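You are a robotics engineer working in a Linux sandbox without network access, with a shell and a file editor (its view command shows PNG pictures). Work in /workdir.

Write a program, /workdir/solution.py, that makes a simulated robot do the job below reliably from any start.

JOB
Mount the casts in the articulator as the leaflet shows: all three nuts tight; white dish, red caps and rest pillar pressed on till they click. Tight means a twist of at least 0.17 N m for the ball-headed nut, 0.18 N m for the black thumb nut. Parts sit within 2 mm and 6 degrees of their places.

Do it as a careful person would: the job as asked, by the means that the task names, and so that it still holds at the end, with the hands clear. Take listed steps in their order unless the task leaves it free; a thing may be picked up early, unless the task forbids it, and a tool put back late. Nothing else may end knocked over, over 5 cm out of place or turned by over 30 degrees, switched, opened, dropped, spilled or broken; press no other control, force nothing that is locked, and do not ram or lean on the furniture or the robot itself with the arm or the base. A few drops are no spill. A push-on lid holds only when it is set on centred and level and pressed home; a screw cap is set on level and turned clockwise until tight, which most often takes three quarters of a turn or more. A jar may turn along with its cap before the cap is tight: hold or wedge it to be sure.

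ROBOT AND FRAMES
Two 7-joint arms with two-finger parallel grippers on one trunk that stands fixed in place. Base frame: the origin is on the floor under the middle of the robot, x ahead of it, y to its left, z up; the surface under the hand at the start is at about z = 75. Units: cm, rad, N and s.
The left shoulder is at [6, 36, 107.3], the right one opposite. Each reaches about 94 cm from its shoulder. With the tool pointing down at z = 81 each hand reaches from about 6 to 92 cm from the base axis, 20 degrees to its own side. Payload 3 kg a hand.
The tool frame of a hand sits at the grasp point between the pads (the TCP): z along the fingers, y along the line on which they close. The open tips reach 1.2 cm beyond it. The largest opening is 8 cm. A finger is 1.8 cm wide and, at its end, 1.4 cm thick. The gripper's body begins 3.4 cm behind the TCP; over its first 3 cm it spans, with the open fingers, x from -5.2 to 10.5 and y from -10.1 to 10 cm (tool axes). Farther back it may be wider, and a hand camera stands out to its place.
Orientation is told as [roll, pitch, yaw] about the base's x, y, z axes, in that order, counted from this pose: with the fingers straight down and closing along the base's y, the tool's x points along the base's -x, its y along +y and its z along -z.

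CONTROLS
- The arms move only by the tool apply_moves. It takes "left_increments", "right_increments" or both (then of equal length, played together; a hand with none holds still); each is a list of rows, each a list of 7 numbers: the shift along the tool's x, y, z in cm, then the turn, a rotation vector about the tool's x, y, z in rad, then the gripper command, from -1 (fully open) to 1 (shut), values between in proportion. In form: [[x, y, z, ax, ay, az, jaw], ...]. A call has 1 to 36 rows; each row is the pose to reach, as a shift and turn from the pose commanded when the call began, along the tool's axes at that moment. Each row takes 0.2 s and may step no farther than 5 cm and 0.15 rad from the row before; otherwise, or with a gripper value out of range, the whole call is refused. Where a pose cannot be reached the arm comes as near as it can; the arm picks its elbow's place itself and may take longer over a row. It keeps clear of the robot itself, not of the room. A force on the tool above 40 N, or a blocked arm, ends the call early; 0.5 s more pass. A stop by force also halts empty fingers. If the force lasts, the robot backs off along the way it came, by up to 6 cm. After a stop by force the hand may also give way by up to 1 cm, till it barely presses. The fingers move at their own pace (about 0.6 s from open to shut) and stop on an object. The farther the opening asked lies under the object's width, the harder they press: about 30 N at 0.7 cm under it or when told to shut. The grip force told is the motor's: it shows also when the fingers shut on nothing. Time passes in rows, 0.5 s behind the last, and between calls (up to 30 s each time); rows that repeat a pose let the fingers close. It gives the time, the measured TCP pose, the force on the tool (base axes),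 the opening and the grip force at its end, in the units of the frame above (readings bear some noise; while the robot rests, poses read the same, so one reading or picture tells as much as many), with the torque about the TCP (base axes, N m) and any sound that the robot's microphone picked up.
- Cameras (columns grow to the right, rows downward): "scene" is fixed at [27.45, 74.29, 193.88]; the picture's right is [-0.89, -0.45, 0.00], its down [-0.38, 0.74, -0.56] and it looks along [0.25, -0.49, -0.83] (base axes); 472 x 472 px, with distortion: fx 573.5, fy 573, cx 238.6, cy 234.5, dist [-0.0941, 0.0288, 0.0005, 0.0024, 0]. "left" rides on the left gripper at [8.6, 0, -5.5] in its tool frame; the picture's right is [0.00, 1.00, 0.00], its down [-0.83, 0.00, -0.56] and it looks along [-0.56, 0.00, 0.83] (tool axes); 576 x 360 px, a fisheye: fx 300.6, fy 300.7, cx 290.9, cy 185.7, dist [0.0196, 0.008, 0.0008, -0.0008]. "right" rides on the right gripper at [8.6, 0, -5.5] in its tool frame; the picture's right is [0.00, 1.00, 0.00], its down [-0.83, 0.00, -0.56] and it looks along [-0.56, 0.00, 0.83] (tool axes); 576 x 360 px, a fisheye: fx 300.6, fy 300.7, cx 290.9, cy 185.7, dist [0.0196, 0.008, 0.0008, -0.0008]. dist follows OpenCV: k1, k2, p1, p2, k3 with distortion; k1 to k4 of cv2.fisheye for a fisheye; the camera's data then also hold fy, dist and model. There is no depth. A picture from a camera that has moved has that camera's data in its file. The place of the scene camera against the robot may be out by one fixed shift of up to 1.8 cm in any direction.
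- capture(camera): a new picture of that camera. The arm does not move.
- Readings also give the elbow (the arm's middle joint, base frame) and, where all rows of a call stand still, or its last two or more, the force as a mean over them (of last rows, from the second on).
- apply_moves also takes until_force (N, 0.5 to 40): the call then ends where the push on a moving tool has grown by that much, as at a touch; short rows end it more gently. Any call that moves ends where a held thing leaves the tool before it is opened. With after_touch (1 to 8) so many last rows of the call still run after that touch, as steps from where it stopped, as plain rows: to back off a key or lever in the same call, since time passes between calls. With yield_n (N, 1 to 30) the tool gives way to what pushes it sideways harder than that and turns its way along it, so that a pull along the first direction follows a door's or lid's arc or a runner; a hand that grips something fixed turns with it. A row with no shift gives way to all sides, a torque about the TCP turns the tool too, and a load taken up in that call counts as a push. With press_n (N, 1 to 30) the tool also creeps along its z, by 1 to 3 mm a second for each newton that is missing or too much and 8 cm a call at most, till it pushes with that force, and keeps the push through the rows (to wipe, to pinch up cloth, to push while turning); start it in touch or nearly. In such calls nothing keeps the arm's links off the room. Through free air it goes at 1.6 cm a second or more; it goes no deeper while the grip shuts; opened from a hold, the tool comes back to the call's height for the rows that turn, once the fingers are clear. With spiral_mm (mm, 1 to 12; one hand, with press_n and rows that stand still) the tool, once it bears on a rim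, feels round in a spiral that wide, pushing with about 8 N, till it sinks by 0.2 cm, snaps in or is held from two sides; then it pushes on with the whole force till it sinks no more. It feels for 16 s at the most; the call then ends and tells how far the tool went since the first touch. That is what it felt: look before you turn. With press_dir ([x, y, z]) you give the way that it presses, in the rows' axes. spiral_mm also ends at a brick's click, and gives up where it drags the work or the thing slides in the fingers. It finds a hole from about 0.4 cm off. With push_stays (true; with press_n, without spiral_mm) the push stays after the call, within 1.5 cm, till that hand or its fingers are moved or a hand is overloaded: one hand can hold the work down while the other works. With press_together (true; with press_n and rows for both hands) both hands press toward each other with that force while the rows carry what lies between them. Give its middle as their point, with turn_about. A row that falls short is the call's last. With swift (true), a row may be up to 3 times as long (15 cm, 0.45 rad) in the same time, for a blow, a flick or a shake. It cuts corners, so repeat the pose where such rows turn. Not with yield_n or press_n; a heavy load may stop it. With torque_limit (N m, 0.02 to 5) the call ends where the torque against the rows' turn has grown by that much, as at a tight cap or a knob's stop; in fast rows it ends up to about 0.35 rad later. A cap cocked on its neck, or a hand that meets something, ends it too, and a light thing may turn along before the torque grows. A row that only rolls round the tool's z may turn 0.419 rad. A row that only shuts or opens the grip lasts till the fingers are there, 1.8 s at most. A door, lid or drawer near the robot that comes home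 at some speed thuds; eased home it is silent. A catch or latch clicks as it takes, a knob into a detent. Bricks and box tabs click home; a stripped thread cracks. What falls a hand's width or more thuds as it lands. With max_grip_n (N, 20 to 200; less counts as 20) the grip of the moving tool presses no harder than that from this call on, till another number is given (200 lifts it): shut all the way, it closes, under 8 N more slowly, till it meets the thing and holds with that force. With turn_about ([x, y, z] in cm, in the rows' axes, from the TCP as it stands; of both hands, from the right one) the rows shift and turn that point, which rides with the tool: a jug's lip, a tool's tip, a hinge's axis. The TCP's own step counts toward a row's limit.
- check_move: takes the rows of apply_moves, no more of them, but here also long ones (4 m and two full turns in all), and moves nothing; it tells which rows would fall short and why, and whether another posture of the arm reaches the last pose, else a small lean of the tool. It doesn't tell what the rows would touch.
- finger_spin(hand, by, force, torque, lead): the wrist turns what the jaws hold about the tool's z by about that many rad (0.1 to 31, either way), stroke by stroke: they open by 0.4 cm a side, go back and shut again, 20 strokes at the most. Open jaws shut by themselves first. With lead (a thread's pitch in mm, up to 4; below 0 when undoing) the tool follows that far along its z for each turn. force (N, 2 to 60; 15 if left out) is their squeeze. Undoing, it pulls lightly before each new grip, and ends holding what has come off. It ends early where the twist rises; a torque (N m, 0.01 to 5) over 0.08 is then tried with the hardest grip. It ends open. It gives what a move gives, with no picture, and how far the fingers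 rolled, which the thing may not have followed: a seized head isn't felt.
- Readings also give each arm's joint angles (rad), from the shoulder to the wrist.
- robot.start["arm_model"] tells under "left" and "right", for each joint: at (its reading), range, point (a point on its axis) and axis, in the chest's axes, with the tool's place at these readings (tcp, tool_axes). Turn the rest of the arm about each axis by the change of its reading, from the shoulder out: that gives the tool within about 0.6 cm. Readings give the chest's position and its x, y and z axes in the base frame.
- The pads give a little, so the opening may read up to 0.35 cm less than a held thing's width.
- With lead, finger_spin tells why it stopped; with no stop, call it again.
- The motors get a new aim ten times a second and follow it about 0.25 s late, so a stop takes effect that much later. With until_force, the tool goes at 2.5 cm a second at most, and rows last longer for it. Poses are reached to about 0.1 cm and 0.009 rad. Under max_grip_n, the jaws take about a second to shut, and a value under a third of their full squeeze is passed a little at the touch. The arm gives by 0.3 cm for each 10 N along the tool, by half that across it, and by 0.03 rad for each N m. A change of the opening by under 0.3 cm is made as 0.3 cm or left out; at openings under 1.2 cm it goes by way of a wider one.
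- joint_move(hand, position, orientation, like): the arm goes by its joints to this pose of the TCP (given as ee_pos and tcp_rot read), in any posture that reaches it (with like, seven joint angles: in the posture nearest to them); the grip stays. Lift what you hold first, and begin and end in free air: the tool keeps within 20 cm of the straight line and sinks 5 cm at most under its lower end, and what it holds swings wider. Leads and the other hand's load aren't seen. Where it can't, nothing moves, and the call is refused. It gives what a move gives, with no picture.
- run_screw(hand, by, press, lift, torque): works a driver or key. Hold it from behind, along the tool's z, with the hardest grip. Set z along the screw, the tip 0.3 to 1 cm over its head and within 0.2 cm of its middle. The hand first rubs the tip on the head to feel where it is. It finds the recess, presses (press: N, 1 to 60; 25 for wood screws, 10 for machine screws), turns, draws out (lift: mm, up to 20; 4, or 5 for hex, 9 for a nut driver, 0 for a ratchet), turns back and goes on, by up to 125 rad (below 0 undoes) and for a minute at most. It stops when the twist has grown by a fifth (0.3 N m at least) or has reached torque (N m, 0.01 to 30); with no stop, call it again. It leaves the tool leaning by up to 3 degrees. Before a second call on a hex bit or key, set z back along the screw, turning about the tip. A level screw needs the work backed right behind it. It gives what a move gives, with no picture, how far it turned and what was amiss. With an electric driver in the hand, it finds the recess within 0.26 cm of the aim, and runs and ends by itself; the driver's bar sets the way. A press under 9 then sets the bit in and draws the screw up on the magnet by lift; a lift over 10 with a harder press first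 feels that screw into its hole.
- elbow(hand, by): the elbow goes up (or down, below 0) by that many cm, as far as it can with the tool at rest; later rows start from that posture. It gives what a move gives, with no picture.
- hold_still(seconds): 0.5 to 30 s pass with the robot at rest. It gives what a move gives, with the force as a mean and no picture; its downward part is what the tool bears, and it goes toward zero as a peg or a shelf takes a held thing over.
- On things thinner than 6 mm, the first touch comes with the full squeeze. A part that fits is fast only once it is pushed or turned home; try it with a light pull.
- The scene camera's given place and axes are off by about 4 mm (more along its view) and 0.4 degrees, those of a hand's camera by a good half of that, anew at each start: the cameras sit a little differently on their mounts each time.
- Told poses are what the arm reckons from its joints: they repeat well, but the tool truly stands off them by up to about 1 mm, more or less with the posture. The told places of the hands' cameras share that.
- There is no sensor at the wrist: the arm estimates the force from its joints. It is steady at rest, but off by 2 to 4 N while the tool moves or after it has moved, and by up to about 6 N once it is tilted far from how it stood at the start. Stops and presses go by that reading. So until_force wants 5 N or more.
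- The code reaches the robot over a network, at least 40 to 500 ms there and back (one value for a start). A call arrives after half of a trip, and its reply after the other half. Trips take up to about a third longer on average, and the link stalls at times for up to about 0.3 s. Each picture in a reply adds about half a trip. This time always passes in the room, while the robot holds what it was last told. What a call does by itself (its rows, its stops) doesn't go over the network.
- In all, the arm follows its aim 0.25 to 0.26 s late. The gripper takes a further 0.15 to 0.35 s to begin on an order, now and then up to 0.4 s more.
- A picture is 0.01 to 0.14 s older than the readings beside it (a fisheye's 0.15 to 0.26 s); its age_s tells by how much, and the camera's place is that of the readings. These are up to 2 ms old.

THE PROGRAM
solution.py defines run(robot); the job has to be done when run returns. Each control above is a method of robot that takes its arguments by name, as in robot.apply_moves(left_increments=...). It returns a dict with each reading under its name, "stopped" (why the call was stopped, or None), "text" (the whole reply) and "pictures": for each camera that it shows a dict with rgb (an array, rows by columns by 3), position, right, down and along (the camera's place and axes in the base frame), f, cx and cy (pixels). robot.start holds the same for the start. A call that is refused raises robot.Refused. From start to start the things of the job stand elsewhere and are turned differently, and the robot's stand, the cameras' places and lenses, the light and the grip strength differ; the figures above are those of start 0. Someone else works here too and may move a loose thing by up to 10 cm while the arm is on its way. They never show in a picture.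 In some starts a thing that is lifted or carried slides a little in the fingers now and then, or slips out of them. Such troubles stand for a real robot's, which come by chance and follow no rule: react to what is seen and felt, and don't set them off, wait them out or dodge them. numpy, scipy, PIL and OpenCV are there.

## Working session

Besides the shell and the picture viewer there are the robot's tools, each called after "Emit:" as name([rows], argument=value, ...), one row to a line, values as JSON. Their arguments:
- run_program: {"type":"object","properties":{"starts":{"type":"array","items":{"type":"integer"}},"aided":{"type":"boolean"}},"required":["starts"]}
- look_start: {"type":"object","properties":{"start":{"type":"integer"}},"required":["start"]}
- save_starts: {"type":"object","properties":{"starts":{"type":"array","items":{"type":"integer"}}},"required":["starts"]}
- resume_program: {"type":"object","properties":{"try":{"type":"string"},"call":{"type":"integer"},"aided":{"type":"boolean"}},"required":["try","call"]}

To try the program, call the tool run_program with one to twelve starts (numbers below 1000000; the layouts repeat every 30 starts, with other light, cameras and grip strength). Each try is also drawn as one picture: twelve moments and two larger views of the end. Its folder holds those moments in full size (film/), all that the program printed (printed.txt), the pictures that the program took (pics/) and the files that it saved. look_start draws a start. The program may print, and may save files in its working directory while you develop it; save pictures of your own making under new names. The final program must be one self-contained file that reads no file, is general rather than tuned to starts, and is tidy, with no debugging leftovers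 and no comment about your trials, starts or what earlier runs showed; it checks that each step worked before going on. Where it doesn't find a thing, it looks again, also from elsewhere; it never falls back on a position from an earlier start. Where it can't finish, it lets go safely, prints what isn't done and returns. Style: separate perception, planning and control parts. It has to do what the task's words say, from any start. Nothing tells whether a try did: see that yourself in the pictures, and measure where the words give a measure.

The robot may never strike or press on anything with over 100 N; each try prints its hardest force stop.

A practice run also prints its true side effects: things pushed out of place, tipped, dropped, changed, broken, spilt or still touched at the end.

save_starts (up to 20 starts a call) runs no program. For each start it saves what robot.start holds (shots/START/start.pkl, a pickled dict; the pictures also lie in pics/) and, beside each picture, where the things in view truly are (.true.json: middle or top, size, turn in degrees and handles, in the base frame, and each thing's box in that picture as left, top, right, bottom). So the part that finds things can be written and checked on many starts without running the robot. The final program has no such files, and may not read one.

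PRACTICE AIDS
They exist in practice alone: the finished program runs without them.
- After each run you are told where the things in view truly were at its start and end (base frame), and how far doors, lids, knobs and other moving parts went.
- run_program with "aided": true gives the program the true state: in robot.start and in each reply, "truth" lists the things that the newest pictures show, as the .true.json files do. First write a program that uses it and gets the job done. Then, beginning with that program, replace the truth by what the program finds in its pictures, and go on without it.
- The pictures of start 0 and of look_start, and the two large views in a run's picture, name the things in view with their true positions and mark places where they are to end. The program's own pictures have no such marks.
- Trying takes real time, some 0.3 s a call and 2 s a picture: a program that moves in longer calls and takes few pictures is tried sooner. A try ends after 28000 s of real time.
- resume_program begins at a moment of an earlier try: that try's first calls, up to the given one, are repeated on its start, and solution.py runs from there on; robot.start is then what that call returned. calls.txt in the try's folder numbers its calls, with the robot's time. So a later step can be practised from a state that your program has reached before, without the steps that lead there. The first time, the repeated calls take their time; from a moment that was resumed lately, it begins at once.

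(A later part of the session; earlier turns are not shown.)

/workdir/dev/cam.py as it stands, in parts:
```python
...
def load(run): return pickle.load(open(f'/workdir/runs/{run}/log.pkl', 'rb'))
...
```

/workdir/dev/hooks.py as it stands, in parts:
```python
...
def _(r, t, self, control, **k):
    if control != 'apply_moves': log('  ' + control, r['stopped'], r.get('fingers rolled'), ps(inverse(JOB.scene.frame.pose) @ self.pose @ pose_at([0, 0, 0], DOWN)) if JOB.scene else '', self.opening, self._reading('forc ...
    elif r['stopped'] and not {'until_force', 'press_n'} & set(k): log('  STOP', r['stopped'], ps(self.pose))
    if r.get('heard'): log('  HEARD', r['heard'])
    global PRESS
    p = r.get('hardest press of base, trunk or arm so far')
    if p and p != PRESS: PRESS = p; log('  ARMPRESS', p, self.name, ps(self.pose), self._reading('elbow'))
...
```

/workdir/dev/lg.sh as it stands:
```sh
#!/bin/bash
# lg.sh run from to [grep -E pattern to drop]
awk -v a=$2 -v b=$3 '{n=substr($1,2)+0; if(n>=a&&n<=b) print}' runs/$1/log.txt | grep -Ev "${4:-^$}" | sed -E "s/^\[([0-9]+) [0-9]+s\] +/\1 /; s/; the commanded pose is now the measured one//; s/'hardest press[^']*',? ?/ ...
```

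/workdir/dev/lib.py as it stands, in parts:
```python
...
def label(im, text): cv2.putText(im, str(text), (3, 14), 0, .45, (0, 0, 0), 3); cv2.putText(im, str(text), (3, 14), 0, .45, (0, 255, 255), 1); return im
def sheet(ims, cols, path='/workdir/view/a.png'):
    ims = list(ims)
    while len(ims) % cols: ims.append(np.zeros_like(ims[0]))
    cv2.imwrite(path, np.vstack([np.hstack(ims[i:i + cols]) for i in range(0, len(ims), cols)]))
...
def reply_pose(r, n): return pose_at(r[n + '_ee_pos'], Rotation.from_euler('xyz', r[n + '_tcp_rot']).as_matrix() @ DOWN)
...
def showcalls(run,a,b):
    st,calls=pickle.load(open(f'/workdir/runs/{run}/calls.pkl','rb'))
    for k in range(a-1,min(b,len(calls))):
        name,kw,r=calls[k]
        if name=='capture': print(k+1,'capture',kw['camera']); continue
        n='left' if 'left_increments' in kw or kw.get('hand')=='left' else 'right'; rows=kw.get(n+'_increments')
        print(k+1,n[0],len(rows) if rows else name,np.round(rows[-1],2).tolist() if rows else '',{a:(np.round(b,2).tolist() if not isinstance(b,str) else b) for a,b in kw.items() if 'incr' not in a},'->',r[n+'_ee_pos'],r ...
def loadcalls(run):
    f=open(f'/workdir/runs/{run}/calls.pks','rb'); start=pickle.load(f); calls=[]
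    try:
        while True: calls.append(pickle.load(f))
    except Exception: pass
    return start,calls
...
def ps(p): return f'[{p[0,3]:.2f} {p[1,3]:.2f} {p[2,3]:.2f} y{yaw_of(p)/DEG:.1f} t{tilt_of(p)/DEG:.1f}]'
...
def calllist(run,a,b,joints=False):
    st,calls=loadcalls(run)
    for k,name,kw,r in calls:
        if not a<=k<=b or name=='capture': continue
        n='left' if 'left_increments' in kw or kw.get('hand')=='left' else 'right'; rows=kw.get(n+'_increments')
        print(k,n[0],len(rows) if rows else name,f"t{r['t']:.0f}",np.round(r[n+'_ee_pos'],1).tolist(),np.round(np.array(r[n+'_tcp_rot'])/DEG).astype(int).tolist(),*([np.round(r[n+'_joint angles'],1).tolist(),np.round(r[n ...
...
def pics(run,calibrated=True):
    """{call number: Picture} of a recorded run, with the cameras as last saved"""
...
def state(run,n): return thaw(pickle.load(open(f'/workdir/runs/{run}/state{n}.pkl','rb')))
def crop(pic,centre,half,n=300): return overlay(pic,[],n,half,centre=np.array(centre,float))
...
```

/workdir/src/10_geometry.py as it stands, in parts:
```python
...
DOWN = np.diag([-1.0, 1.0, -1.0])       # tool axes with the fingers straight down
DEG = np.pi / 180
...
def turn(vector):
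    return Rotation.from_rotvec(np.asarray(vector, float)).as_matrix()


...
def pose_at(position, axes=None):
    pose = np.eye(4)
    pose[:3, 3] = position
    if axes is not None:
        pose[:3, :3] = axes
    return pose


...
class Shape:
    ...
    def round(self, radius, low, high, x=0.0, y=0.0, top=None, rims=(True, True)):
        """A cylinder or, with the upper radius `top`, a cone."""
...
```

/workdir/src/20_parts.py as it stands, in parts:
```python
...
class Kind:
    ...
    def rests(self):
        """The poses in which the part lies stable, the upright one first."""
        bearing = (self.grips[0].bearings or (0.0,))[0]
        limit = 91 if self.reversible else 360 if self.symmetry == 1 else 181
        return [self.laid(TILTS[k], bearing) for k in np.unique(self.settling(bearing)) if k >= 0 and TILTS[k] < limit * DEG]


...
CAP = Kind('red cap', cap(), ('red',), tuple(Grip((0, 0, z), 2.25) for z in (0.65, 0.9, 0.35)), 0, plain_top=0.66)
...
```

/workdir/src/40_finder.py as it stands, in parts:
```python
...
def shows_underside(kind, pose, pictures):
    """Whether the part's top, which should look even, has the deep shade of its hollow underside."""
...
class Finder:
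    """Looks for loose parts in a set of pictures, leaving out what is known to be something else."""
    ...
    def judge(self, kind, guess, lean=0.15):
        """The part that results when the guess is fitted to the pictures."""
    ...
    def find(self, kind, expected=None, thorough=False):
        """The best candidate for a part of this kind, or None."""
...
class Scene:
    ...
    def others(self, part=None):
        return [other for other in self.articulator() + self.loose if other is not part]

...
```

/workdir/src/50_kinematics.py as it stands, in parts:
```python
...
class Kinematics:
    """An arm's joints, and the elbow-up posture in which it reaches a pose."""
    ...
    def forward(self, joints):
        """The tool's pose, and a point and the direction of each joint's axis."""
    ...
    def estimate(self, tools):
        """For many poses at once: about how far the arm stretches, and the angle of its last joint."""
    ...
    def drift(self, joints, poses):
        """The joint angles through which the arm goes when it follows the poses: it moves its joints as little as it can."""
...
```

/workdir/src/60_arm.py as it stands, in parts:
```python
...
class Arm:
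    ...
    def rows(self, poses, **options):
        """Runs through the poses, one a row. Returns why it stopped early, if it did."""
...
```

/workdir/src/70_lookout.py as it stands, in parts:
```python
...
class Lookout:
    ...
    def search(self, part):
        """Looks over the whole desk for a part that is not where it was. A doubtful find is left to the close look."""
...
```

```bash
cd /workdir; W=220 dev/lg.sh 018_start42 307 329 'plan none'; cd dev; python3 - <<'E'
from lib import *
calllist('018_start42',312,322,True)
st,calls=loadcalls('018_start42')
print([r['text'] for k,n,kw,r in calls if k==317][0][:700])
calllist('018_start60',664,680,True)
print(state('018_start60',16).desk.right)
E
```

```text
307 frame 0.73 seen 0.76 [0.04,0,0.02] [-0,-0.1,0.1] [60.36 4.00 75.06 y-76.5 t0]
307 mounted 0.75 n235 g-0 [-0.00 -0.51 5.80 y-0.1 t0] meant [0.01 -0.44 5.87 y0 t0] [([-0.01,-0.47,6.34],-77,0)]
307 == 9 blue cast t 817.7
307 plan 0.0s left direct open 6.8 at [-0.15,0.15,3.97] lean 5.37 15.01 yaw 15.81 58.48
311 find blue cast 1.4s 0.53 [37.96 42.25 75.41 y-118.6 t10.6] mid [37.35,42.2,77.53] 0.11 [([37.4,42.2,77.5],-118,11)]
311 plan 0.0s left direct open 6.8 at [-0.08,0.13,3.78] lean 7.61 15.01 yaw 2.06 43.48
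313 recheck 0.46 [37.35,42.22,77.53] [37.98 42.29 75.42 y-118.4 t11.1]
315 hover [0.03,0.08,0.05] [-0.2,-0.4,-0.1] [-0.6,0.8,0.6]
316 lower False [0,-0.01,-0.06] [-0,0.5,-0.1]  [-0.5,-0.8,1.5]
317 STOP row 2: the force on the tool passed its limit at 40 N (the readings are from after the stop) [37.46 41.95 79.36 y-88.8 t172.1]
318 picked 4.96 42 hold-plan [-0.08,-0.02,0.19] [0.3,-0.3,-0.1]
320 held 0.53 g0.1 [0.11,0.03,0.03] [0.4,0.8,-1.3] [([60,3.8,88.5],-71,2)] [59.95,3.87,88.49]
320 frame 0.75 seen 0.58 [-0.03,0.04,-0.03] [0,0,0.1] [60.33 4.04 75.02 y-76.5 t0]
320 seat 0.73 n119 [0.01 -0.50 5.87 y-0.1 t0]
322 held 0.57 g-0 [0.14,-0.01,0.06] [0.5,0.9,-2] [([60.1,4,85.4],-71,1)] [60.05,3.99,85.33]
322 frame 0.73 seen 0.56 [0.01,-0.02,-0] [-0,0,0] [60.34 4.02 75.02 y-76.4 t0]
322 seat 0.68 n201 [0.02 -0.50 5.87 y-0.1 t0]
324 hover [-0.01,-0.02,0.07] [0.2,-0.3,-0] [-0.1,0,-0.7]
325 lower True [0.06,-0.04,0.31] [0,0.1,-0] [0.07 0.05 6.44 y-0 t0.1] [0.9,-1,1.5]
328 frame 0.75 seen 0.67 [-0,0,0.05] [0,0,-0.1] [60.34 4.02 75.07 y-76.5 t0.1]
328 mounted 0.68 n305 g-0.1 [0.06 -0.01 6.46 y3.8 t1] meant [0.02 0.00 6.53 y0 t0] [([0.06,-0.27,8.63],-73,0)]
328 == 10 orange plate t 851.8
328 plan 0.0s left direct open 7 at [0,0,1.35] lean 0.02 0.05 yaw 1.14 13.51
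312 l 8 t829 [37.5, 41.6, 82.4] [5, 6, 2] [-0.1, -0.0, -0.1, 2.9, -0.3, 0.4, 0.1] [14, 38, 139] 
314 l 2 t831 [37.5, 41.6, 82.0] [6, 5, 3] [-0.1, 0.0, -0.1, 2.9, -0.3, 0.3, 0.2] [14, 38, 139] 
315 l 2 t832 [37.5, 41.8, 81.8] [5, 5, 2] [-0.1, 0.0, -0.1, 2.9, -0.3, 0.3, 0.2] [14, 38, 139] 
316 l 6 t834 [37.5, 41.9, 79.1] [5, 6, 2] [-0.1, 0.1, -0.1, 2.9, -0.4, 0.2, 0.2] [18, 38, 138] 
317 l 3 t835 [37.5, 42.0, 79.4] [6, 6, 2] [-0.1, 0.1, -0.1, 2.9, -0.4, 0.2, 0.2] [18, 38, 138] row 2 (left hand): the force on the tool passed i
318 l 2 t836 [37.5, 42.0, 80.9] [6, 6, 2] [-0.1, 0.1, -0.1, 2.9, -0.4, 0.3, 0.2] [16, 38, 138] 
319 l 21 t841 [60.5, 4.1, 90.3] [0, 16, 43] [0.3, 0.5, 0.2, 1.8, 0.2, 0.9, 1.1] [27, 28, 131] 
321 l 3 t843 [60.6, 4.2, 87.2] [0, 15, 42] [0.3, 0.6, 0.2, 1.8, 0.2, 0.9, 1.1] [28, 27, 130] 
t: 835.2
left_ee_pos: [37.46, 41.95, 79.36]
left_tcp_rot: [0.098, 0.096, 0.042]
left_force: [-0.6, -0.5, -0.4]
left_mean force: [-1.3, -0.53, 3.67]
left_moment: [0.04, 0.03, -0.11]
left_gripper_width: 4.96
left_finger_force: 41.7
left_joint angles: [-0.07, 0.119, -0.148, 2.88, -0.414, 0.241, 0.227]
left_elbow: [17.82, 38.01, 137.7]
right_ee_pos: [46.97, -35.96, 104.06]
right_tcp_rot: [-0.002, 0.248, 0.0]
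right_force: [0.5, 0.3, -1.5]
right_mean force: [1.02, 0.12, -1.14]
right_moment: [-0.03, 0.12, -0.03]
right_gripper_width: 8.0
right_finger_force: 0.1
right_joint angles: [0.363, -0.25, -0.346, 2.372, -0.08, 1.255, 0.073]
right_elbow: [6.71, -38.69, 139.79]
left joints allow a turn about th
664 r joint_move t1667 [68.6, -28.8, 80.0] [0, 45, 90] [0.9, 1.0, -0.7, 1.7, -0.2, 0.9, -1.1] [29, -16, 120] 
665 r 17 t1671 [68.2, -29.5, 80.7] [0, -38, 60] [-0.1, 0.6, 0.1, 2.0, 1.3, 0.5, -2.2] [31, -37, 129] 
666 r 8 t1673 [68.2, -29.5, 79.2] [0, -38, 60] [-0.1, 0.6, 0.1, 2.0, 1.3, 0.5, -2.2] [32, -37, 128] row 7 (right hand): the force on the tool changed
667 r 3 t1675 [68.1, -29.5, 79.2] [0, -38, 60] [-0.1, 0.6, 0.1, 2.0, 1.3, 0.5, -2.2] [31, -37, 128] 
668 r 4 t1676 [68.1, -29.4, 84.3] [0, -38, 60] [-0.1, 0.5, 0.1, 2.0, 1.2, 0.5, -2.1] [29, -36, 131] 
669 r 14 t1680 [68.9, -28.6, 84.3] [0, 0, 15] [0.6, 0.6, -0.5, 1.9, 0.4, 0.7, -0.4] [29, -26, 128] 
671 r 13 t1684 [68.6, -28.2, 84.3] [0, 0, 90] [0.4, 0.6, -0.3, 1.9, 0.2, 0.7, -1.6] [29, -29, 129] 
673 r 9 t1687 [68.4, -28.9, 82.2] [0, 0, 135] [0.2, 0.6, -0.1, 1.9, 0.1, 0.6, -2.3] [30, -32, 129] 
675 r 20 t1691 [68.3, -28.5, 82.0] [1, -1, -124] [-0.4, 0.7, 0.6, 1.9, -0.6, 0.7, -3.6] [31, -42, 127] row 15 (right hand): the arm was blocked (forearm
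676 r 1 t1693 [68.3, -28.5, 82.1] [1, -1, -123] [-0.4, 0.7, 0.6, 1.9, -0.6, 0.7, -3.6] [31, -42, 127] 
677 r joint_move t1694 [68.3, -28.5, 82.1] [1, -1, -123] [-0.4, 0.7, 0.6, 1.9, -0.6, 0.7, -3.6] [31, -42, 127] 
678 r 36 t1702 [68.7, -29.2, 84.2] [0, 0, -30] [0.4, 0.6, -0.3, 1.9, 0.2, 0.7, 0.5] [29, -30, 129] 
679 r 3 t1703 [68.7, -29.2, 84.4] [0, 0, -45] [0.4, 0.6, -0.3, 1.9, 0.3, 0.7, 0.7] [29, -29, 129] 
-54.70000000000026
```

```bash
cd /workdir/dev; cat > p10.py <<'E'
from lib import *
import glob
D=[]
for run in sorted(glob.glob('/workdir/runs/01[78]*')):
    run=run.split('/')[-1]; st,calls=loadcalls(run); K={n:Kinematics(st,n) for n in('left','right')}; last=st
    for k,name,kw,r in calls:
        if name=='apply_moves':
            n='left' if 'left_increments' in kw else 'right'; rows=np.array(kw[n+'_increments'])
            if len(rows)>=6 and 'press_n' not in kw and 'until_force' not in kw:
                p0=reply_pose(last,n); poses=[p0@pose_at(x[:3],turn(x[3:6])) for x in rows]
                if r['stopped']:
                    import re; m=int(re.search(r'row (\d+)',r['stopped'])[1]); poses=poses[:m-1]+[reply_pose(r,n)]
                D.append((run,k,n,np.array(last[n+'_joint angles']),poses,np.array(r[n+'_joint angles']),np.array(r[n+'_elbow']),K[n],bool(r['stopped'])))
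        if 'left_ee_pos' in r: last=r
pickle.dump([d[:7]+(d[8],) for d in D],open('/tmp/drift.pkl','wb'))
print(len(D),K['right'].limits.round(2).tolist(),K['left'].limits.round(2).tolist())
E=[]
for run,k,n,j0,poses,j1,el,kin,s in D:
    j=kin.drift(j0,poses)[-1]; e=kin.forward(j)[1][3]-kin.forward(j1)[1][3]; E.append(np.linalg.norm(e))
    if E[-1]>5: print(run,k,n[0],len(poses),j0.round(1).tolist(),j1.round(1).tolist(),j.round(1).tolist(),e.round(0).tolist())
print(np.percentile(E,[50,90,99]))
E
python3 p10.py | tail -42
```

```text
954 [[-2.86, 2.86], [-1.73, 1.73], [-2.86, 2.86], [0.1, 3.04], [-2.86, 2.86], [-0.58, 3.12], [-3.65, 2.08]] [[-2.86, 2.86], [-1.73, 1.73], [-2.86, 2.86], [0.1, 3.04], [-2.86, 2.86], [-0.58, 3.12], [-3.65, 2.08]]
018_start45 50 l 20 [0.5, 1.2, -0.0, 1.1, -0.0, 0.5, 0.1] [0.6, 1.5, -0.4, 0.5, 0.0, 1.1, 1.2] [0.9, 0.6, -0.4, 2.1, 0.2, 0.9, 2.5] [-11.0, -0.0, 28.0]
018_start45 51 l 13 [0.6, 1.5, -0.4, 0.5, 0.0, 1.1, 1.2] [0.6, 1.5, -0.4, 0.5, 0.0, 1.1, 1.2] [-14.4, -8.4, -6.4, 6.0, -15.3, 1.1, -14.8] [-21.0, -15.0, -5.0]
018_start45 52 l 13 [0.6, 1.5, -0.4, 0.5, 0.0, 1.1, 1.2] [0.6, 1.5, -0.4, 0.5, 0.0, 1.1, 1.2] [-22.2, 0.3, 2.0, 32.4, 8.5, -21.7, 0.3] [-35.0, 22.0, 36.0]
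018_start60 675 r 15 [0.2, 0.6, -0.1, 1.9, 0.1, 0.6, -2.3] [-0.4, 0.7, 0.6, 1.9, -0.6, 0.7, -3.6] [-0.1, 0.6, 0.2, 1.9, -0.2, 0.6, -3.8] [-1.0, 6.0, 2.0]
018_start65 212 l 18 [1.5, -0.5, -1.9, 2.9, -0.8, 0.5, -1.9] [2.9, -0.7, -2.2, 2.1, -1.2, 0.6, 1.2] [3.6, -0.4, -3.0, 2.1, -0.4, 0.3, 0.7] [-7.0, -11.0, 4.0]
018_start65 451 r 16 [-0.6, 0.5, 0.9, 2.5, 0.7, 0.2, -2.0] [0.9, 0.6, -0.1, 2.3, 1.7, -0.4, -0.5] [-0.3, 1.3, 1.2, 2.2, 1.1, -1.5, -0.8] [17.0, -23.0, -17.0]
018_start65 461 r 32 [1.3, 0.7, -0.6, 2.1, 2.7, -0.3, -1.4] [0.3, 0.7, 0.2, 1.9, 2.9, -0.6, -2.9] [0.5, 1.1, 0.5, 1.8, 1.8, -1.4, -3.4] [2.0, 9.0, -12.0]
018_start65 462 r 15 [0.3, 0.7, 0.2, 1.9, 2.9, -0.6, -2.9] [0.3, 0.7, 0.2, 1.9, 2.8, -0.6, -2.9] [0.8, 1.0, 0.1, 1.7, 2.1, -1.2, -3.5] [-2.0, 13.0, -10.0]
018_start65 463 r 15 [0.3, 0.7, 0.2, 1.9, 2.8, -0.6, -2.9] [0.3, 0.7, 0.2, 1.9, 2.8, -0.6, -2.9] [0.8, 1.0, 0.1, 1.7, 2.1, -1.2, -3.5] [-2.0, 13.0, -10.0]
018_start65 469 r 36 [0.3, 0.6, 0.2, 1.9, 2.8, -0.6, -2.9] [0.5, 0.6, 0.0, 1.9, 2.9, -0.6, -1.7] [0.8, 0.9, -0.7, 1.8, 4.1, -1.1, 0.3] [2.0, 4.0, -7.0]
018_start65 470 r 36 [0.5, 0.6, 0.0, 1.9, 2.9, -0.6, -1.7] [-0.4, 0.9, 1.0, 2.0, 2.4, -0.6, -3.6] [0.4, 0.4, 0.1, 2.2, 2.9, 0.0, -3.0] [-9.0, 14.0, 9.0]
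[0.13375515 0.33881512 7.17064081]
```

```bash
cd /workdir; W=220 dev/lg.sh 018_start60 655 690 'plan none|hover'; cd dev; python3 - <<'E'
from lib import *
D=pickle.load(open('/tmp/drift.pkl','rb'))
st,calls=loadcalls('018_start60'); kin=Kinematics(st,'right')
last=None
for k,name,kw,r in calls:
    if k==675:
        p0=reply_pose(last,'right'); rows=np.array(kw['right_increments'])
        for x in rows[::3].tolist()+[rows[-1]]:
            p=p0@pose_at(x[:3],turn(x[3:6])); print(p[:3,3].round(1),(Rotation.from_matrix(p[:3,:3]@DOWN.T).as_euler('xyz')/DEG).round(),np.round(kin.estimate(p),2))
    if 'left_ee_pos' in r: last=r
calllist('018_start65',444,472,True)
E
```

```text
656 recheck 0.52 [68.6,-30.1,76.53] [68.60 -32.04 76.53 y-179.9 t90]
659 lower False [0.02,-0.03,0.04] [-0,-0,-0.1]  [0,1.9,2.9]
661 picked 1.38 38.1 hold-plan [-0.05,-0,-0.01] [0,-0,-0]
663 joint_move None None [30.23 4.43 5.06 y176.1 t44.9] 1.38 [0.2,1.8,1.5]
664 joint_move None None [30.18 4.42 5.05 y176.1 t45] 1.38 [0.8,2.1,2.1]
666 lower True [0.08,-0.05,0.78] [-0.1,-0.3,0.1] [30.27 4.35 0.94 y-123.8 t7.3] [-0.5,-0.9,1.7]
668 plan 0.1s right direct open 3.18 at [0,0,3.2] lean 0 0.07 yaw 90 3.88
672 find rest pillar 0.7s 0.51 [68.43 -28.93 75.80 y150.1 t0] mid [68.43,-28.93,77.74] 0.26 []
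672 plan 0.1s right direct open 3.18 at [0,0,3.2] lean 0.04 0.07 yaw 135.07 3.88
674 recheck 0.52 [68.43,-28.92,77.74] [68.43 -28.92 75.80 y-62.9 t0.1]
675 STOP row 15: the arm was blocked (forearm on something outside) [68.28 -28.50 82.03 y-49.8 t179.1]
675 ARMPRESS 32 N right [68.28 -28.50 82.03 y-49.8 t179.1] [31.3,-42.5,127]
675 !! SETBACK Setback('the right arm stopped on its way (row 15: the arm was blocked (forearm on something outside))')
675 plan 0.1s right direct open 3.18 at [0,0,3.2] lean 0.09 0.07 yaw 27.12 3.88
677 joint_move None None [29.81 4.17 7.16 y-37.3 t0.8] 8 [0.3,1.1,1.5]
682 find rest pillar 0.7s 0.55 [68.40 -28.93 75.80 y-89.9 t0.1] mid [68.4,-28.93,77.74] 0.03 []
682 plan 0.1s right direct open 3.18 at [0,0,3.2] lean 0.07 0.07 yaw 86.59 3.88
684 recheck 0.57 [68.41,-28.93,77.74] [68.41 -28.93 75.80 y176.9 t0]
687 lower False [0.02,-0.02,-0.02] [-0.2,-0.1,-0.1]  [-0.5,1.1,3.9]
689 picked 1.38 38.1 hold-plan [-0.04,0.01,-0.03] [-0.1,-0.2,-0.1]
[ 68.4 -28.9  82.2] [  0.   0. 143.] [54.11 -2.38]
[ 68.4 -28.9  82.1] [  0.   0. 166.] [54.11 -2.78]
[ 68.4 -28.9  82.1] [   0.    0. -171.] [54.11 -3.19]
[ 68.4 -28.9  82. ] [   0.    0. -148.] [54.12 -3.6 ]
[ 68.4 -28.9  82. ] [   0.    0. -124.] [54.13  2.28]
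[ 68.4 -28.9  81.9] [   0.    0. -101.] [54.15  1.88]
[ 68.4 -28.9  81.8] [  0.   0. -78.] [54.17  1.47]
[ 68.4 -28.9  81.8] [  0.   0. -78.] [54.17  1.47]
444 r 4 t1203 [48.5, -15.8, 81.7] [0, 0, 0] [0.6, 0.3, -0.1, 2.5, 0.1, 0.4, 0.4] [20, -27, 135] 
445 r 5 t1206 [49.2, -15.6, 82.6] [0, 0, 15] [0.5, 0.3, -0.1, 2.5, 0.1, 0.4, 0.1] [21, -28, 136] 
447 r 13 t1210 [48.4, -15.0, 82.6] [0, 0, 90] [0.3, 0.3, 0.2, 2.5, -0.1, 0.4, -1.0] [21, -30, 136] 
449 r 7 t1214 [48.6, -16.2, 79.8] [0, -30, 90] [-0.6, 0.5, 0.9, 2.5, 0.7, 0.2, -2.0] [27, -42, 132] 
451 r 16 t1218 [48.1, -15.6, 79.3] [0, -30, -23] [0.9, 0.6, -0.1, 2.3, 1.7, -0.4, -0.5] [21, -17, 129] 
452 r 2 t1219 [48.2, -15.6, 79.2] [0, -30, -23] [0.9, 0.6, -0.1, 2.3, 1.7, -0.4, -0.5] [21, -17, 128] 
453 r 4 t1221 [48.1, -15.6, 77.5] [0, -30, -23] [1.0, 0.7, -0.2, 2.3, 1.6, -0.4, -0.4] [21, -15, 127] 
454 r 3 t1222 [48.1, -15.6, 77.5] [0, -30, -23] [1.0, 0.7, -0.2, 2.3, 1.6, -0.4, -0.4] [21, -15, 127] 
455 r 2 t1223 [48.2, -15.6, 79.1] [0, -30, -23] [1.0, 0.6, -0.1, 2.3, 1.7, -0.4, -0.5] [21, -16, 128] 
456 r 2 t1225 [48.2, -15.6, 80.0] [0, -30, -23] [0.9, 0.6, -0.1, 2.3, 1.8, -0.4, -0.6] [21, -17, 129] 
457 r joint_move t1226 [48.2, -15.6, 80.0] [0, -30, -23] [1.1, 0.6, -0.3, 2.2, 2.0, -0.3, -0.8] [19, -14, 128] 
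458 r joint_move t1227 [48.2, -15.5, 80.0] [0, -30, -23] [1.3, 0.7, -0.5, 2.2, 2.4, -0.3, -1.1] [17, -13, 127] 
459 r joint_move t1229 [48.1, -15.6, 80.0] [0, -30, -23] [1.3, 0.7, -0.6, 2.1, 2.7, -0.3, -1.4] [17, -12, 127] 
460 r joint_move t1230 [48.1, -15.6, 80.0] [0, -30, -23] [1.3, 0.7, -0.6, 2.1, 2.7, -0.3, -1.4] [17, -12, 127] 
461 r 32 t1233 [47.9, -15.4, 79.6] [0, -3, 25] [0.3, 0.7, 0.2, 1.9, 2.9, -0.6, -2.9] [30, -27, 127] 
462 r 15 t1234 [47.8, -15.5, 79.4] [-1, -3, 27] [0.3, 0.7, 0.2, 1.9, 2.8, -0.6, -2.9] [30, -27, 127] 
463 r 15 t1234 [47.8, -15.5, 79.4] [-1, -3, 28] [0.3, 0.7, 0.2, 1.9, 2.8, -0.6, -2.9] [30, -26, 127] 
464 r 2 t1236 [47.7, -15.6, 80.2] [-1, -3, 28] [0.3, 0.6, 0.2, 1.9, 2.8, -0.6, -2.9] [30, -27, 128] 
465 r joint_move t1237 [47.7, -15.6, 80.2] [-1, -3, 28] [0.3, 0.6, 0.2, 1.9, 2.8, -0.6, -2.9] [30, -27, 128] 
466 r joint_move t1238 [47.7, -15.6, 80.2] [-1, -3, 28] [0.3, 0.6, 0.2, 1.9, 2.8, -0.6, -2.9] [30, -27, 128] 
467 r joint_move t1239 [47.7, -15.6, 80.2] [-1, -3, 28] [0.3, 0.6, 0.2, 1.9, 2.8, -0.6, -2.9] [30, -27, 128] 
468 r joint_move t1240 [47.7, -15.6, 80.2] [-1, -3, 28] [0.3, 0.6, 0.2, 1.9, 2.8, -0.6, -2.9] [30, -27, 128] 
469 r 36 t1242 [47.6, -15.6, 79.9] [0, -8, -38] [0.5, 0.6, 0.0, 1.9, 2.9, -0.6, -1.7] [28, -23, 128] 
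470 r 36 t1246 [47.7, -15.6, 79.5] [3, -18, 82] [-0.4, 0.9, 1.0, 2.0, 2.4, -0.6, -3.6] [34, -41, 124] 
471 r 16 t1250 [48.1, -15.6, 79.0] [0, -30, -23] [1.3, 0.7, -0.7, 2.1, 2.9, -0.3, -1.6] [17, -12, 126] 
472 r 8 t1252 [48.2, -15.5, 77.6] [0, -30, -23] [1.3, 0.8, -0.6, 2.1, 2.9, -0.2, -1.6] [17, -11, 125] row 7 (right hand): the force on the tool changed
```

```bash
cd /workdir; W=200 dev/lg.sh 018_start45 13 92 'plan none' | head -42; cd dev; python3 - <<'E'
from lib import *
calllist('018_start45',44,63,True)
st,calls=loadcalls('018_start45'); kin=Kinematics(st,'left')
last=None
for k,name,kw,r in calls:
    if k==50:
        p0=reply_pose(last,'left'); rows=np.array(kw['left_increments'])
        for x in rows[::2].tolist()+[rows[-1]]:
            p=p0@pose_at(x[:3],turn(x[3:6])); print(p[:3,3].round(1),(Rotation.from_matrix(p[:3,:3]@DOWN.T).as_euler('xyz')/DEG).round(),np.round(kin.estimate(p),2))
    if k in(61,62): print(r['left_force'],r['stopped'])
    if 'left_ee_pos' in r: last=r
E
```

```text
27 scene 32s (44,-65) lower fr 0.51 70,-4 | upper fr 0.58 66,-22 t9 | blue cas 0.56 50,20 | yellow c 0.63 67,25 | orange p 0.70 53,40 | blue pla 0.69 69,15 | wax bite 0.56 53,-3 | post 0.45 77,27 | po
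27 site 0s [70.53 -3.60 75.08 y-90.1 t0] -> [61.95 -1.00 75.00 y-90.1 t0]
27 in the way 1s wax bite
27 plan 0.0s right stop [55.93 -23.90 75.80 y-90 t0]->[55.93 -23.90 75.80 y-90 t0] open 7.6 at [0,1.4,1.4] lean 1.61 0 yaw -38.28 0.0
31 find wax bite 1.1s 0.62 [53.16 -3.19 75.00 y-128.2 t0.1] mid [53.18,-3.21,75.55] 0.11 [([53.3,-3.2,75.5],-128,0)]
31 plan 0.1s right stop [55.93 -23.89 75.80 y-120 t0]->[55.93 -23.89 75.80 y-120 t0] open 7.6 at [0,1.4,1.4] lean 0.08 0 yaw 141.84 150.0
33 recheck 0.6 [53.19,-3.21,75.56] [53.17 -3.19 75.01 y-128.1 t0.1]
35 hover [-0.01,0,-0.03] [0.3,0.1,0.3] [0,-1.5,1]
36 lower False [0.03,0.04,0.05] [-0,-0,-0.1]  [-0.4,-0.9,1.1]
38 picked 5.81 20.8 hold-plan [-0.01,-0,0.04] [0,0.1,-0]
40 lower True [0.06,0,0.85] [0.1,-0,0.1] [20.30 -14.51 0.72 y-29.8 t0.2] [-0.1,-1,1.1]
42 in the way 0s thumb nut
42 plan 0.4s left stop [60.38 18.06 75.99 y-30 t7.5]->[60.45 18.10 75.80 y-30 t0] open 4.75 at [-0.15,-0.27,1.44] lean 22.5 15 yaw -21.53 30.0
47 find thumb nut 0.8s 0.66 [81.86 0.90 75.00 y-96.1 t0.1] mid [81.86,0.9,75.64] 0.36 [([81.8,0.9,75.6],144,0)]
47 plan 0.1s left stop [60.45 18.10 75.80 y-45 t0]->[60.45 18.10 75.80 y-45 t0] open 4.75 at [-0.08,-0.3,1.69] lean 22.45 22.5 yaw -21.1 30.0
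49 recheck 0.63 [81.85,0.91,75.64] [81.85 0.91 75.00 y51.3 t0.1]
52 !! SETBACK Setback('the left arm stopped on its way (it fell short)')
52 site 0s [70.53 -3.60 75.08 y-90.1 t0] -> [61.95 -1.00 75.00 y-90.1 t0]
52 in the way 0s thumb nut
52 plan 0.1s left stop [60.45 18.10 75.80 y75 t0]->[60.45 18.10 75.80 y75 t0] open 4.75 at [-0.22,0.22,1.69] lean 22.43 22.5 yaw 6.29 30.0
56 find thumb nut 0.8s 0.70 [81.73 0.97 75.00 y-88.1 t0.1] mid [81.73,0.97,75.64] 0.13 [([81.8,0.9,75.6],144,0)]
56 plan 0.1s left stop [60.45 18.10 75.80 y150 t0]->[60.45 18.10 75.80 y150 t0] open 4.75 at [0.15,0.27,1.69] lean 22.43 22.5 yaw -46.6 30.0
58 recheck 0.72 [81.73,0.97,75.64] [81.73 0.97 75.00 y60.9 t0.1]
60 hover [-0.02,0.01,0.01] [0.2,0.2,-0.1] [0.3,-1.3,-3]
61 lower True [0.03,0.03,0.96] [-0.5,0,0.4]  [-0.8,-1.5,-1.4]
62 !! SETBACK Setback('the fingers met something over the thumb nut')
62 site 0s [70.53 -3.60 75.08 y-90.1 t0] -> [61.95 -1.00 75.00 y-90.1 t0]
62 in the way 0s thumb nut
62 plan 0.1s left stop [60.45 18.10 75.80 y60 t0]->[60.45 18.10 75.80 y60 t0] open 4.75 at [-0.15,0.27,1.69] lean 22.4 22.5 yaw -179.07 180.0
66 find thumb nut 0.7s 0.42 [81.77 1.00 75.00 y-104.3 t0] mid [81.77,1,75.64] 0.05 [([81.8,0.9,75.6],144,0)]
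66 plan 0.1s left stop [60.45 18.10 75.80 y-75 t0]->[60.45 18.10 75.80 y-75 t0] open 4.75 at [0.08,-0.3,1.69] lean 22.53 22.5 yaw 0.68 30.0
68 recheck 0.44 [81.78,0.99,75.64] [81.78 0.99 75.00 y-116.6 t0.1]
70 hover [0.04,-0.02,-0.01] [0.2,0.4,-0.3] [0.8,-0.8,-1.1]
71 lower False [0.05,-0.04,0.05] [-0.3,0.1,0.2]  [-0.7,-1.5,-1.6]
73 picked 2.89 40.7 hold-plan [0.04,0.01,-0.01] [-0.3,-0,0.3]
75 lower True [0.02,-0.06,0.78] [0.1,-0.2,-0.1] [-21.63 -10.12 0.70 y14.8 t0.4] [1.6,-1.9,0.7]
77 in the way 0s None
77 plan 0.0s right direct open 8 at [0,1.6,1.3] lean 0.03 0 yaw -0.06 -0.06
82 find lower frame 1.3s 0.46 [70.67 -3.54 75.00 y-89.9 t0] mid [70.44,-3.54,76.55] 0.17 [([70.4,-3.5,76.5],-90,0)]
82 plan 0.0s right direct open 8 at [0,1.6,1.3] lean 0.03 0 yaw 0.1 -0.06
84 recheck 0.45 [70.4,-3.54,76.55] [70.63 -3.54 75.00 y-89.9 t0]
86 hover [-0,0.01,0] [0,-0.4,-0.2] [-0.9,-1.9,0.5]
44 l 27 t93 [81.1, 1.6, 81.8] [0, -15, -60] [0.3, 1.2, 0.2, 0.9, -0.0, 0.8, -0.7] [36, 25, 112] 
46 l 9 t96 [80.7, 1.0, 81.9] [0, -15, -15] [0.5, 1.1, -0.1, 1.0, 0.0, 0.7, 0.2] [35, 22, 114] 
48 l 4 t98 [81.6, 1.1, 78.8] [0, -22, -21] [0.5, 1.2, -0.0, 1.1, -0.0, 0.5, 0.1] [35, 22, 112] 
50 l 20 t101 [81.6, 0.9, 78.7] [0, -23, 36] [0.6, 1.5, -0.4, 0.5, 0.0, 1.1, 1.2] [34, 20, 102] 
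51 l 13 t102 [81.6, 0.9, 78.7] [0, -23, 36] [0.6, 1.5, -0.4, 0.5, 0.0, 1.1, 1.2] [34, 20, 103] 
52 l 13 t103 [81.6, 0.9, 78.7] [0, -23, 37] [0.6, 1.5, -0.4, 0.5, 0.0, 1.1, 1.2] [34, 20, 103] 
53 l 13 t106 [81.2, 1.6, 81.9] [0, -15, -45] [0.3, 1.1, 0.2, 1.0, -0.0, 0.8, -0.4] [36, 25, 113] 
55 l 9 t109 [80.9, 0.8, 81.9] [0, -15, 0] [0.5, 1.2, -0.1, 1.0, -0.0, 0.8, 0.5] [34, 21, 113] 
57 l 11 t113 [81.5, 1.3, 78.8] [0, -22, -46] [0.3, 1.2, 0.2, 1.1, -0.1, 0.6, -0.4] [37, 26, 112] 
59 l 3 t115 [81.6, 1.2, 78.5] [0, -22, -59] [0.2, 1.2, 0.3, 1.0, -0.1, 0.6, -0.7] [37, 26, 110] 
60 l 2 t116 [81.6, 1.2, 78.2] [0, -22, -59] [0.2, 1.2, 0.3, 1.0, -0.1, 0.6, -0.7] [37, 27, 110] 
61 l 4 t117 [81.6, 1.3, 77.6] [0, -23, -58] [0.2, 1.3, 0.3, 1.0, -0.1, 0.6, -0.7] [37, 26, 110] row 4 (left hand): the force on the tool changed 
62 l 1 t118 [81.5, 1.2, 78.8] [0, -22, -59] [0.2, 1.2, 0.3, 1.0, -0.1, 0.6, -0.7] [37, 27, 111] 
63 l 30 t125 [77.0, 2.3, 79.6] [0, 45, 165] [0.5, 1.0, -0.3, 1.4, -1.5, -0.1, -1.4] [34, 22, 116] 
[81.6  1.  78.8] [  0. -22. -13.] [68.47  0.29]
[81.7  1.  78.8] [  0. -22.   2.] [69.14  0.66]
[81.7  1.  78.7] [  0. -22.  18.] [70.26  0.98]
[81.8  0.9 78.7] [  0. -23.  33.] [71.8   1.28]
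[81.8  0.9 78.7] [  0. -23.  49.] [73.67  1.55]
[81.9  0.8 78.6] [  0. -23.  64.] [75.75  1.79]
[81.9  0.8 78.6] [  0. -23.  80.] [77.89  2.03]
[81.9  0.7 78.5] [  0. -23.  95.] [79.91  2.26]
[82.   0.7 78.5] [  0. -23. 111.] [81.66 -3.79]
[82.   0.7 78.4] [  0. -23. 126.] [83.   -3.57]
[82.   0.7 78.4] [  0. -23. 126.] [83.   -3.57]
[-0.8, -1.5, -1.4] stopped in row 4 (left hand): the force on the tool changed by as much as was asked; the commanded pose now lies on the row's line, as far along as the tool got
[-0.3, -1.6, -0.6] None
```

```bash
cd /workdir; W=200 dev/lg.sh 018_start60 482 545 'plan none|hover' | head -40; cd dev; python3 - <<'E'
from lib import *
P=pics('018_start60'); ks=[k for k in P if 482<k<=503]; print(ks)
sheet([label(crop(P[k],(87.3,-29.6,76.5),2.2,200),k) for k in ks],5)
E
```

```text
482 frame 0.60 seen 0.94 [0.01,0.07,-0.01] [-0,-0,-0.1] [62.16 0.99 74.95 y-85.7 t0]
482 mounted 0.78 n152 g-0.3 [-0.00 -0.07 12.29 y135 t0.8] meant [-0.02 -0.04 12.32 y135 t0] [([-0.01,-0.06,12.95],-111,0)]
482 == 14 red cap t 1338.2
482 plan 0.2s right direct open 4.05 at [0,0,1.45] lean 21.37 0.04 yaw 6.61 4.3
486 find red cap 0.7s 0.47 [90.74 -25.60 75.23 y-84.1 t12.1] mid [90.59,-25.6,75.92] 0.43 []
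486 plan 0.1s right direct open 4.05 at [-0,-0.21,1.67] lean 27.1 14.99 yaw 2.64 4.31
488 !! SETBACK Setback('the red cap has moved')
488 plan 0.2s right stop [77.55 -22.70 75.80 y-105 t0]->[77.55 -22.70 75.80 y-105 t0] open 2.95 at [-0.01,-0.03,1.7] lean 41.8 30 yaw 166.77 150.0
492 find red cap 0.7s 0.48 [90.51 -25.61 75.11 y-92.9 t5.5] mid [90.57,-25.58,75.8] 0.12 []
492 plan 0.1s right stop [77.55 -22.70 75.80 y105 t0]->[77.55 -22.70 75.80 y105 t0] open 2.95 at [0.12,0.12,1.68] lean 33.82 37.5 yaw 161.99 150.0
494 !! SETBACK Setback('the red cap has moved')
494 plan 0.1s right stop [77.55 -22.70 75.80 y105 t0]->[77.55 -22.70 75.80 y105 t0] open 4.05 at [0.1,0.39,1.59] lean 24.75 30 yaw -168.94 180.0
498 find red cap 0.6s 0.51 [90.44 -25.69 75.25 y112.8 t12.7] mid [90.57,-25.6,75.93] 0.13 []
498 plan 0.1s right stop [77.46 -22.70 75.95 y120 t7.5]->[77.55 -22.70 75.80 y120 t0] open 3.45 at [0.28,0.49,1.63] lean 27.14 30 yaw 6.92 -0.0
500 recheck 0.38 [90.56,-25.6,75.95] [90.40 -25.67 75.27 y114.6 t13.7]
503 lower False [-0.03,-0,0.03] [0.1,-0.3,0]  [1.5,-0.2,3]
505 picked 2.19 38.1 hold-plan [-0.01,-0,0.03] [0.1,0.2,-0.1]
507 lower True [-0.01,0.06,1.01] [-0.1,0.2,-0.3] [24.72 13.49 1.18 y-154.6 t7.9] [1.5,0.3,3.9]
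509 plan 0.2s right direct open 4.05 at [0,0,1.45] lean 0 0.04 yaw 45 4.3
513 find red cap 0.7s 0.37 [77.64 -22.50 77.20 y127.4 t179.9] mid [77.64,-22.5,76.5] 0.22 []
513 plan 1.4s right stop [57.45 -15.55 77.05 y90 t97.5]->[57.44 -15.55 76.92 y90 t90] open 4.05 at [-0.21,0.37,-0.61] lean 52.44 30 yaw -93.04 30.0
515 recheck 0.38 [77.61,-22.51,76.5] [77.61 -22.51 77.20 y6.7 t179.9]
518 lower False [-0,0.11,0] [-0.1,-0.2,0.3]  [-0.2,0.2,1.4]
520 picked 2.19 37.2 hold-plan [0,-0,0] [-0.1,0.1,0.4]
522 lower True [0,-0.08,0.86] [0.4,-0.1,-0] [16.21 -5.94 2.15 y176.1 t97.3] [2.1,-1.2,2.9]
524 plan 1.6s right stop [58.23 -15.20 76.09 y-120 t15]->[58.05 -15.20 75.80 y-120 t0] open 4.05 at [-0.26,0.45,1.2] lean 30 45 yaw -150 0.0
526 joint_move None None [16.39 -6.35 7.71 y115.6 t30.2] 8 [1.5,0.4,1.5]
527 joint_move None None [16.41 -6.36 7.71 y115.6 t30.2] 8 [2.3,-1.7,0.8]
528 joint_move None None [16.43 -6.40 7.70 y115.8 t30.2] 8 [1.4,-0.3,1.9]
532 find red cap 0.8s 0.68 [57.15 -15.56 76.92 y-60.7 t90.1] mid [57.76,-15.22,76.92] 0.29 []
532 plan 1.3s right stop [58.23 -15.20 76.09 y-90 t15]->[58.05 -15.20 75.80 y-90 t0] open 4.05 at [0,0.52,1.2] lean 30.08 45 yaw -150.65 0.0
534 recheck 0.61 [57.78,-15.23,76.94] [57.17 -15.57 76.94 y119.4 t90.1]
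537 lower False [-0.03,-0.01,0.01] [-0.2,0.1,-0.1]  [-0.8,2.1,2.5]
539 picked 2.21 37.8 hold-plan [0,-0,-0.01] [0.3,-0.3,-0.2]
542 lower True [0.01,0.03,0.98] [0,-0.2,0.2] [15.82 -5.11 1.32 y-3.7 t15.5] [-0.6,-0.2,3.6]
544 plan 0.2s right direct open 4.05 at [0,0,1.45] lean 0 0.04 yaw 135 4.3
[484, 486, 488, 490, 492, 494, 496, 498, 500]
```

View /workdir/view/a.png

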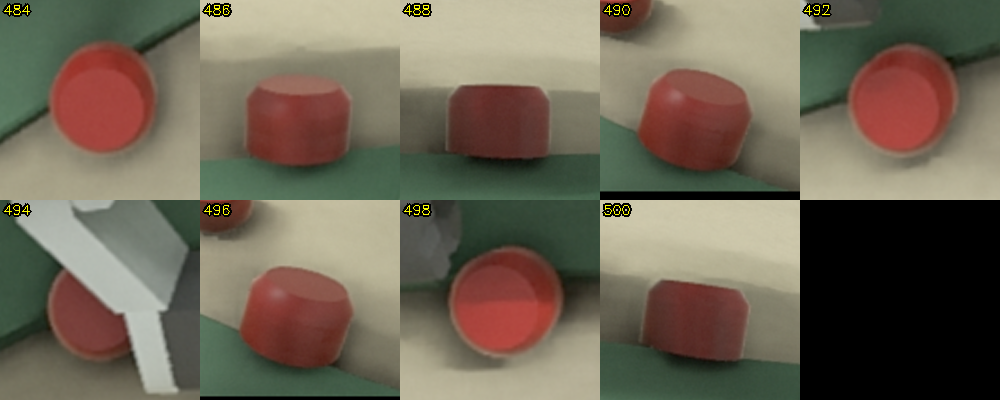

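```bash
cd /workdir/dev; python3 - <<'E'
from lib import *
P=pics('018_start60'); ks=[k for k in P if 482<k<=503]+[511,513,515]
sheet([label(crop(P[k],(90.57,-25.6,75.8) if k<505 else (77.6,-22.5,76.5),2.0,200),k) for k in ks],6)
sc=state('018_start60',14)
part=min([p for p in sc.loose if p.kind is CAP],key=lambda p:np.linalg.norm(p.middle-[90.6,-25.6,75.8]))
print(ps(part.pose),part.rating, [ (t['centre'],t['tilt']) for k in P for t in (P[k].truth or []) if 'cap' in t['name'] and k in (484,486,498,511)])
for a in ([484,486],[490,492],[496,498]):
    f=Finder([P[k] for k in a],sc.desk,[o for o in sc.others(part)],part.middle)
    c=f.find(CAP,part.pose); print(a,c.rating,ps(c.pose))
    for g in (pose_at([90.57,-25.6,75.0])@CAP.rests[0],pose_at([90.57,-25.6,75.0])@CAP.rests[-1]):
        c=f.judge(CAP,g); print('   ',round(c.rating,2),ps(c.pose),[shows_underside(CAP,c.pose,[P[k]]) for k in a])
E
```

```text
[90.44 -25.62 75.41 y-83.4 t21.4] 0.613159102390723 [([87.3, -29.6, 76.2], 27), ([87.3, -29.6, 76.2], 27), ([87.3, -29.6, 76.2], 27), ([87.3, -29.6, 76.1], 27)]
[484, 486] 0.46812910703038985 [90.74 -25.60 75.23 y-84.1 t12.1]
    0.46 [90.70 -25.58 75.07 y-86.3 t5.4] [np.False_, np.True_]
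    0.45 [90.62 -25.58 76.25 y-148.0 t178.1] [False, False]
[490, 492] 0.481093834110301 [90.52 -25.61 75.10 y-93.8 t5.2]
    0.46 [90.60 -25.58 75.07 y-90.8 t1.8] [np.True_, np.False_]
    0.46 [90.54 -25.61 76.29 y-128.3 t179.0] [False, False]
[496, 498] 0.4945798798323691 [90.58 -25.65 75.15 y-90.3 t7.9]
    0.47 [90.63 -25.59 75.07 y-90.2 t5.4] [np.True_, np.False_]
    0.45 [90.59 -25.57 76.33 y-62.0 t178.8] [False, False]
```

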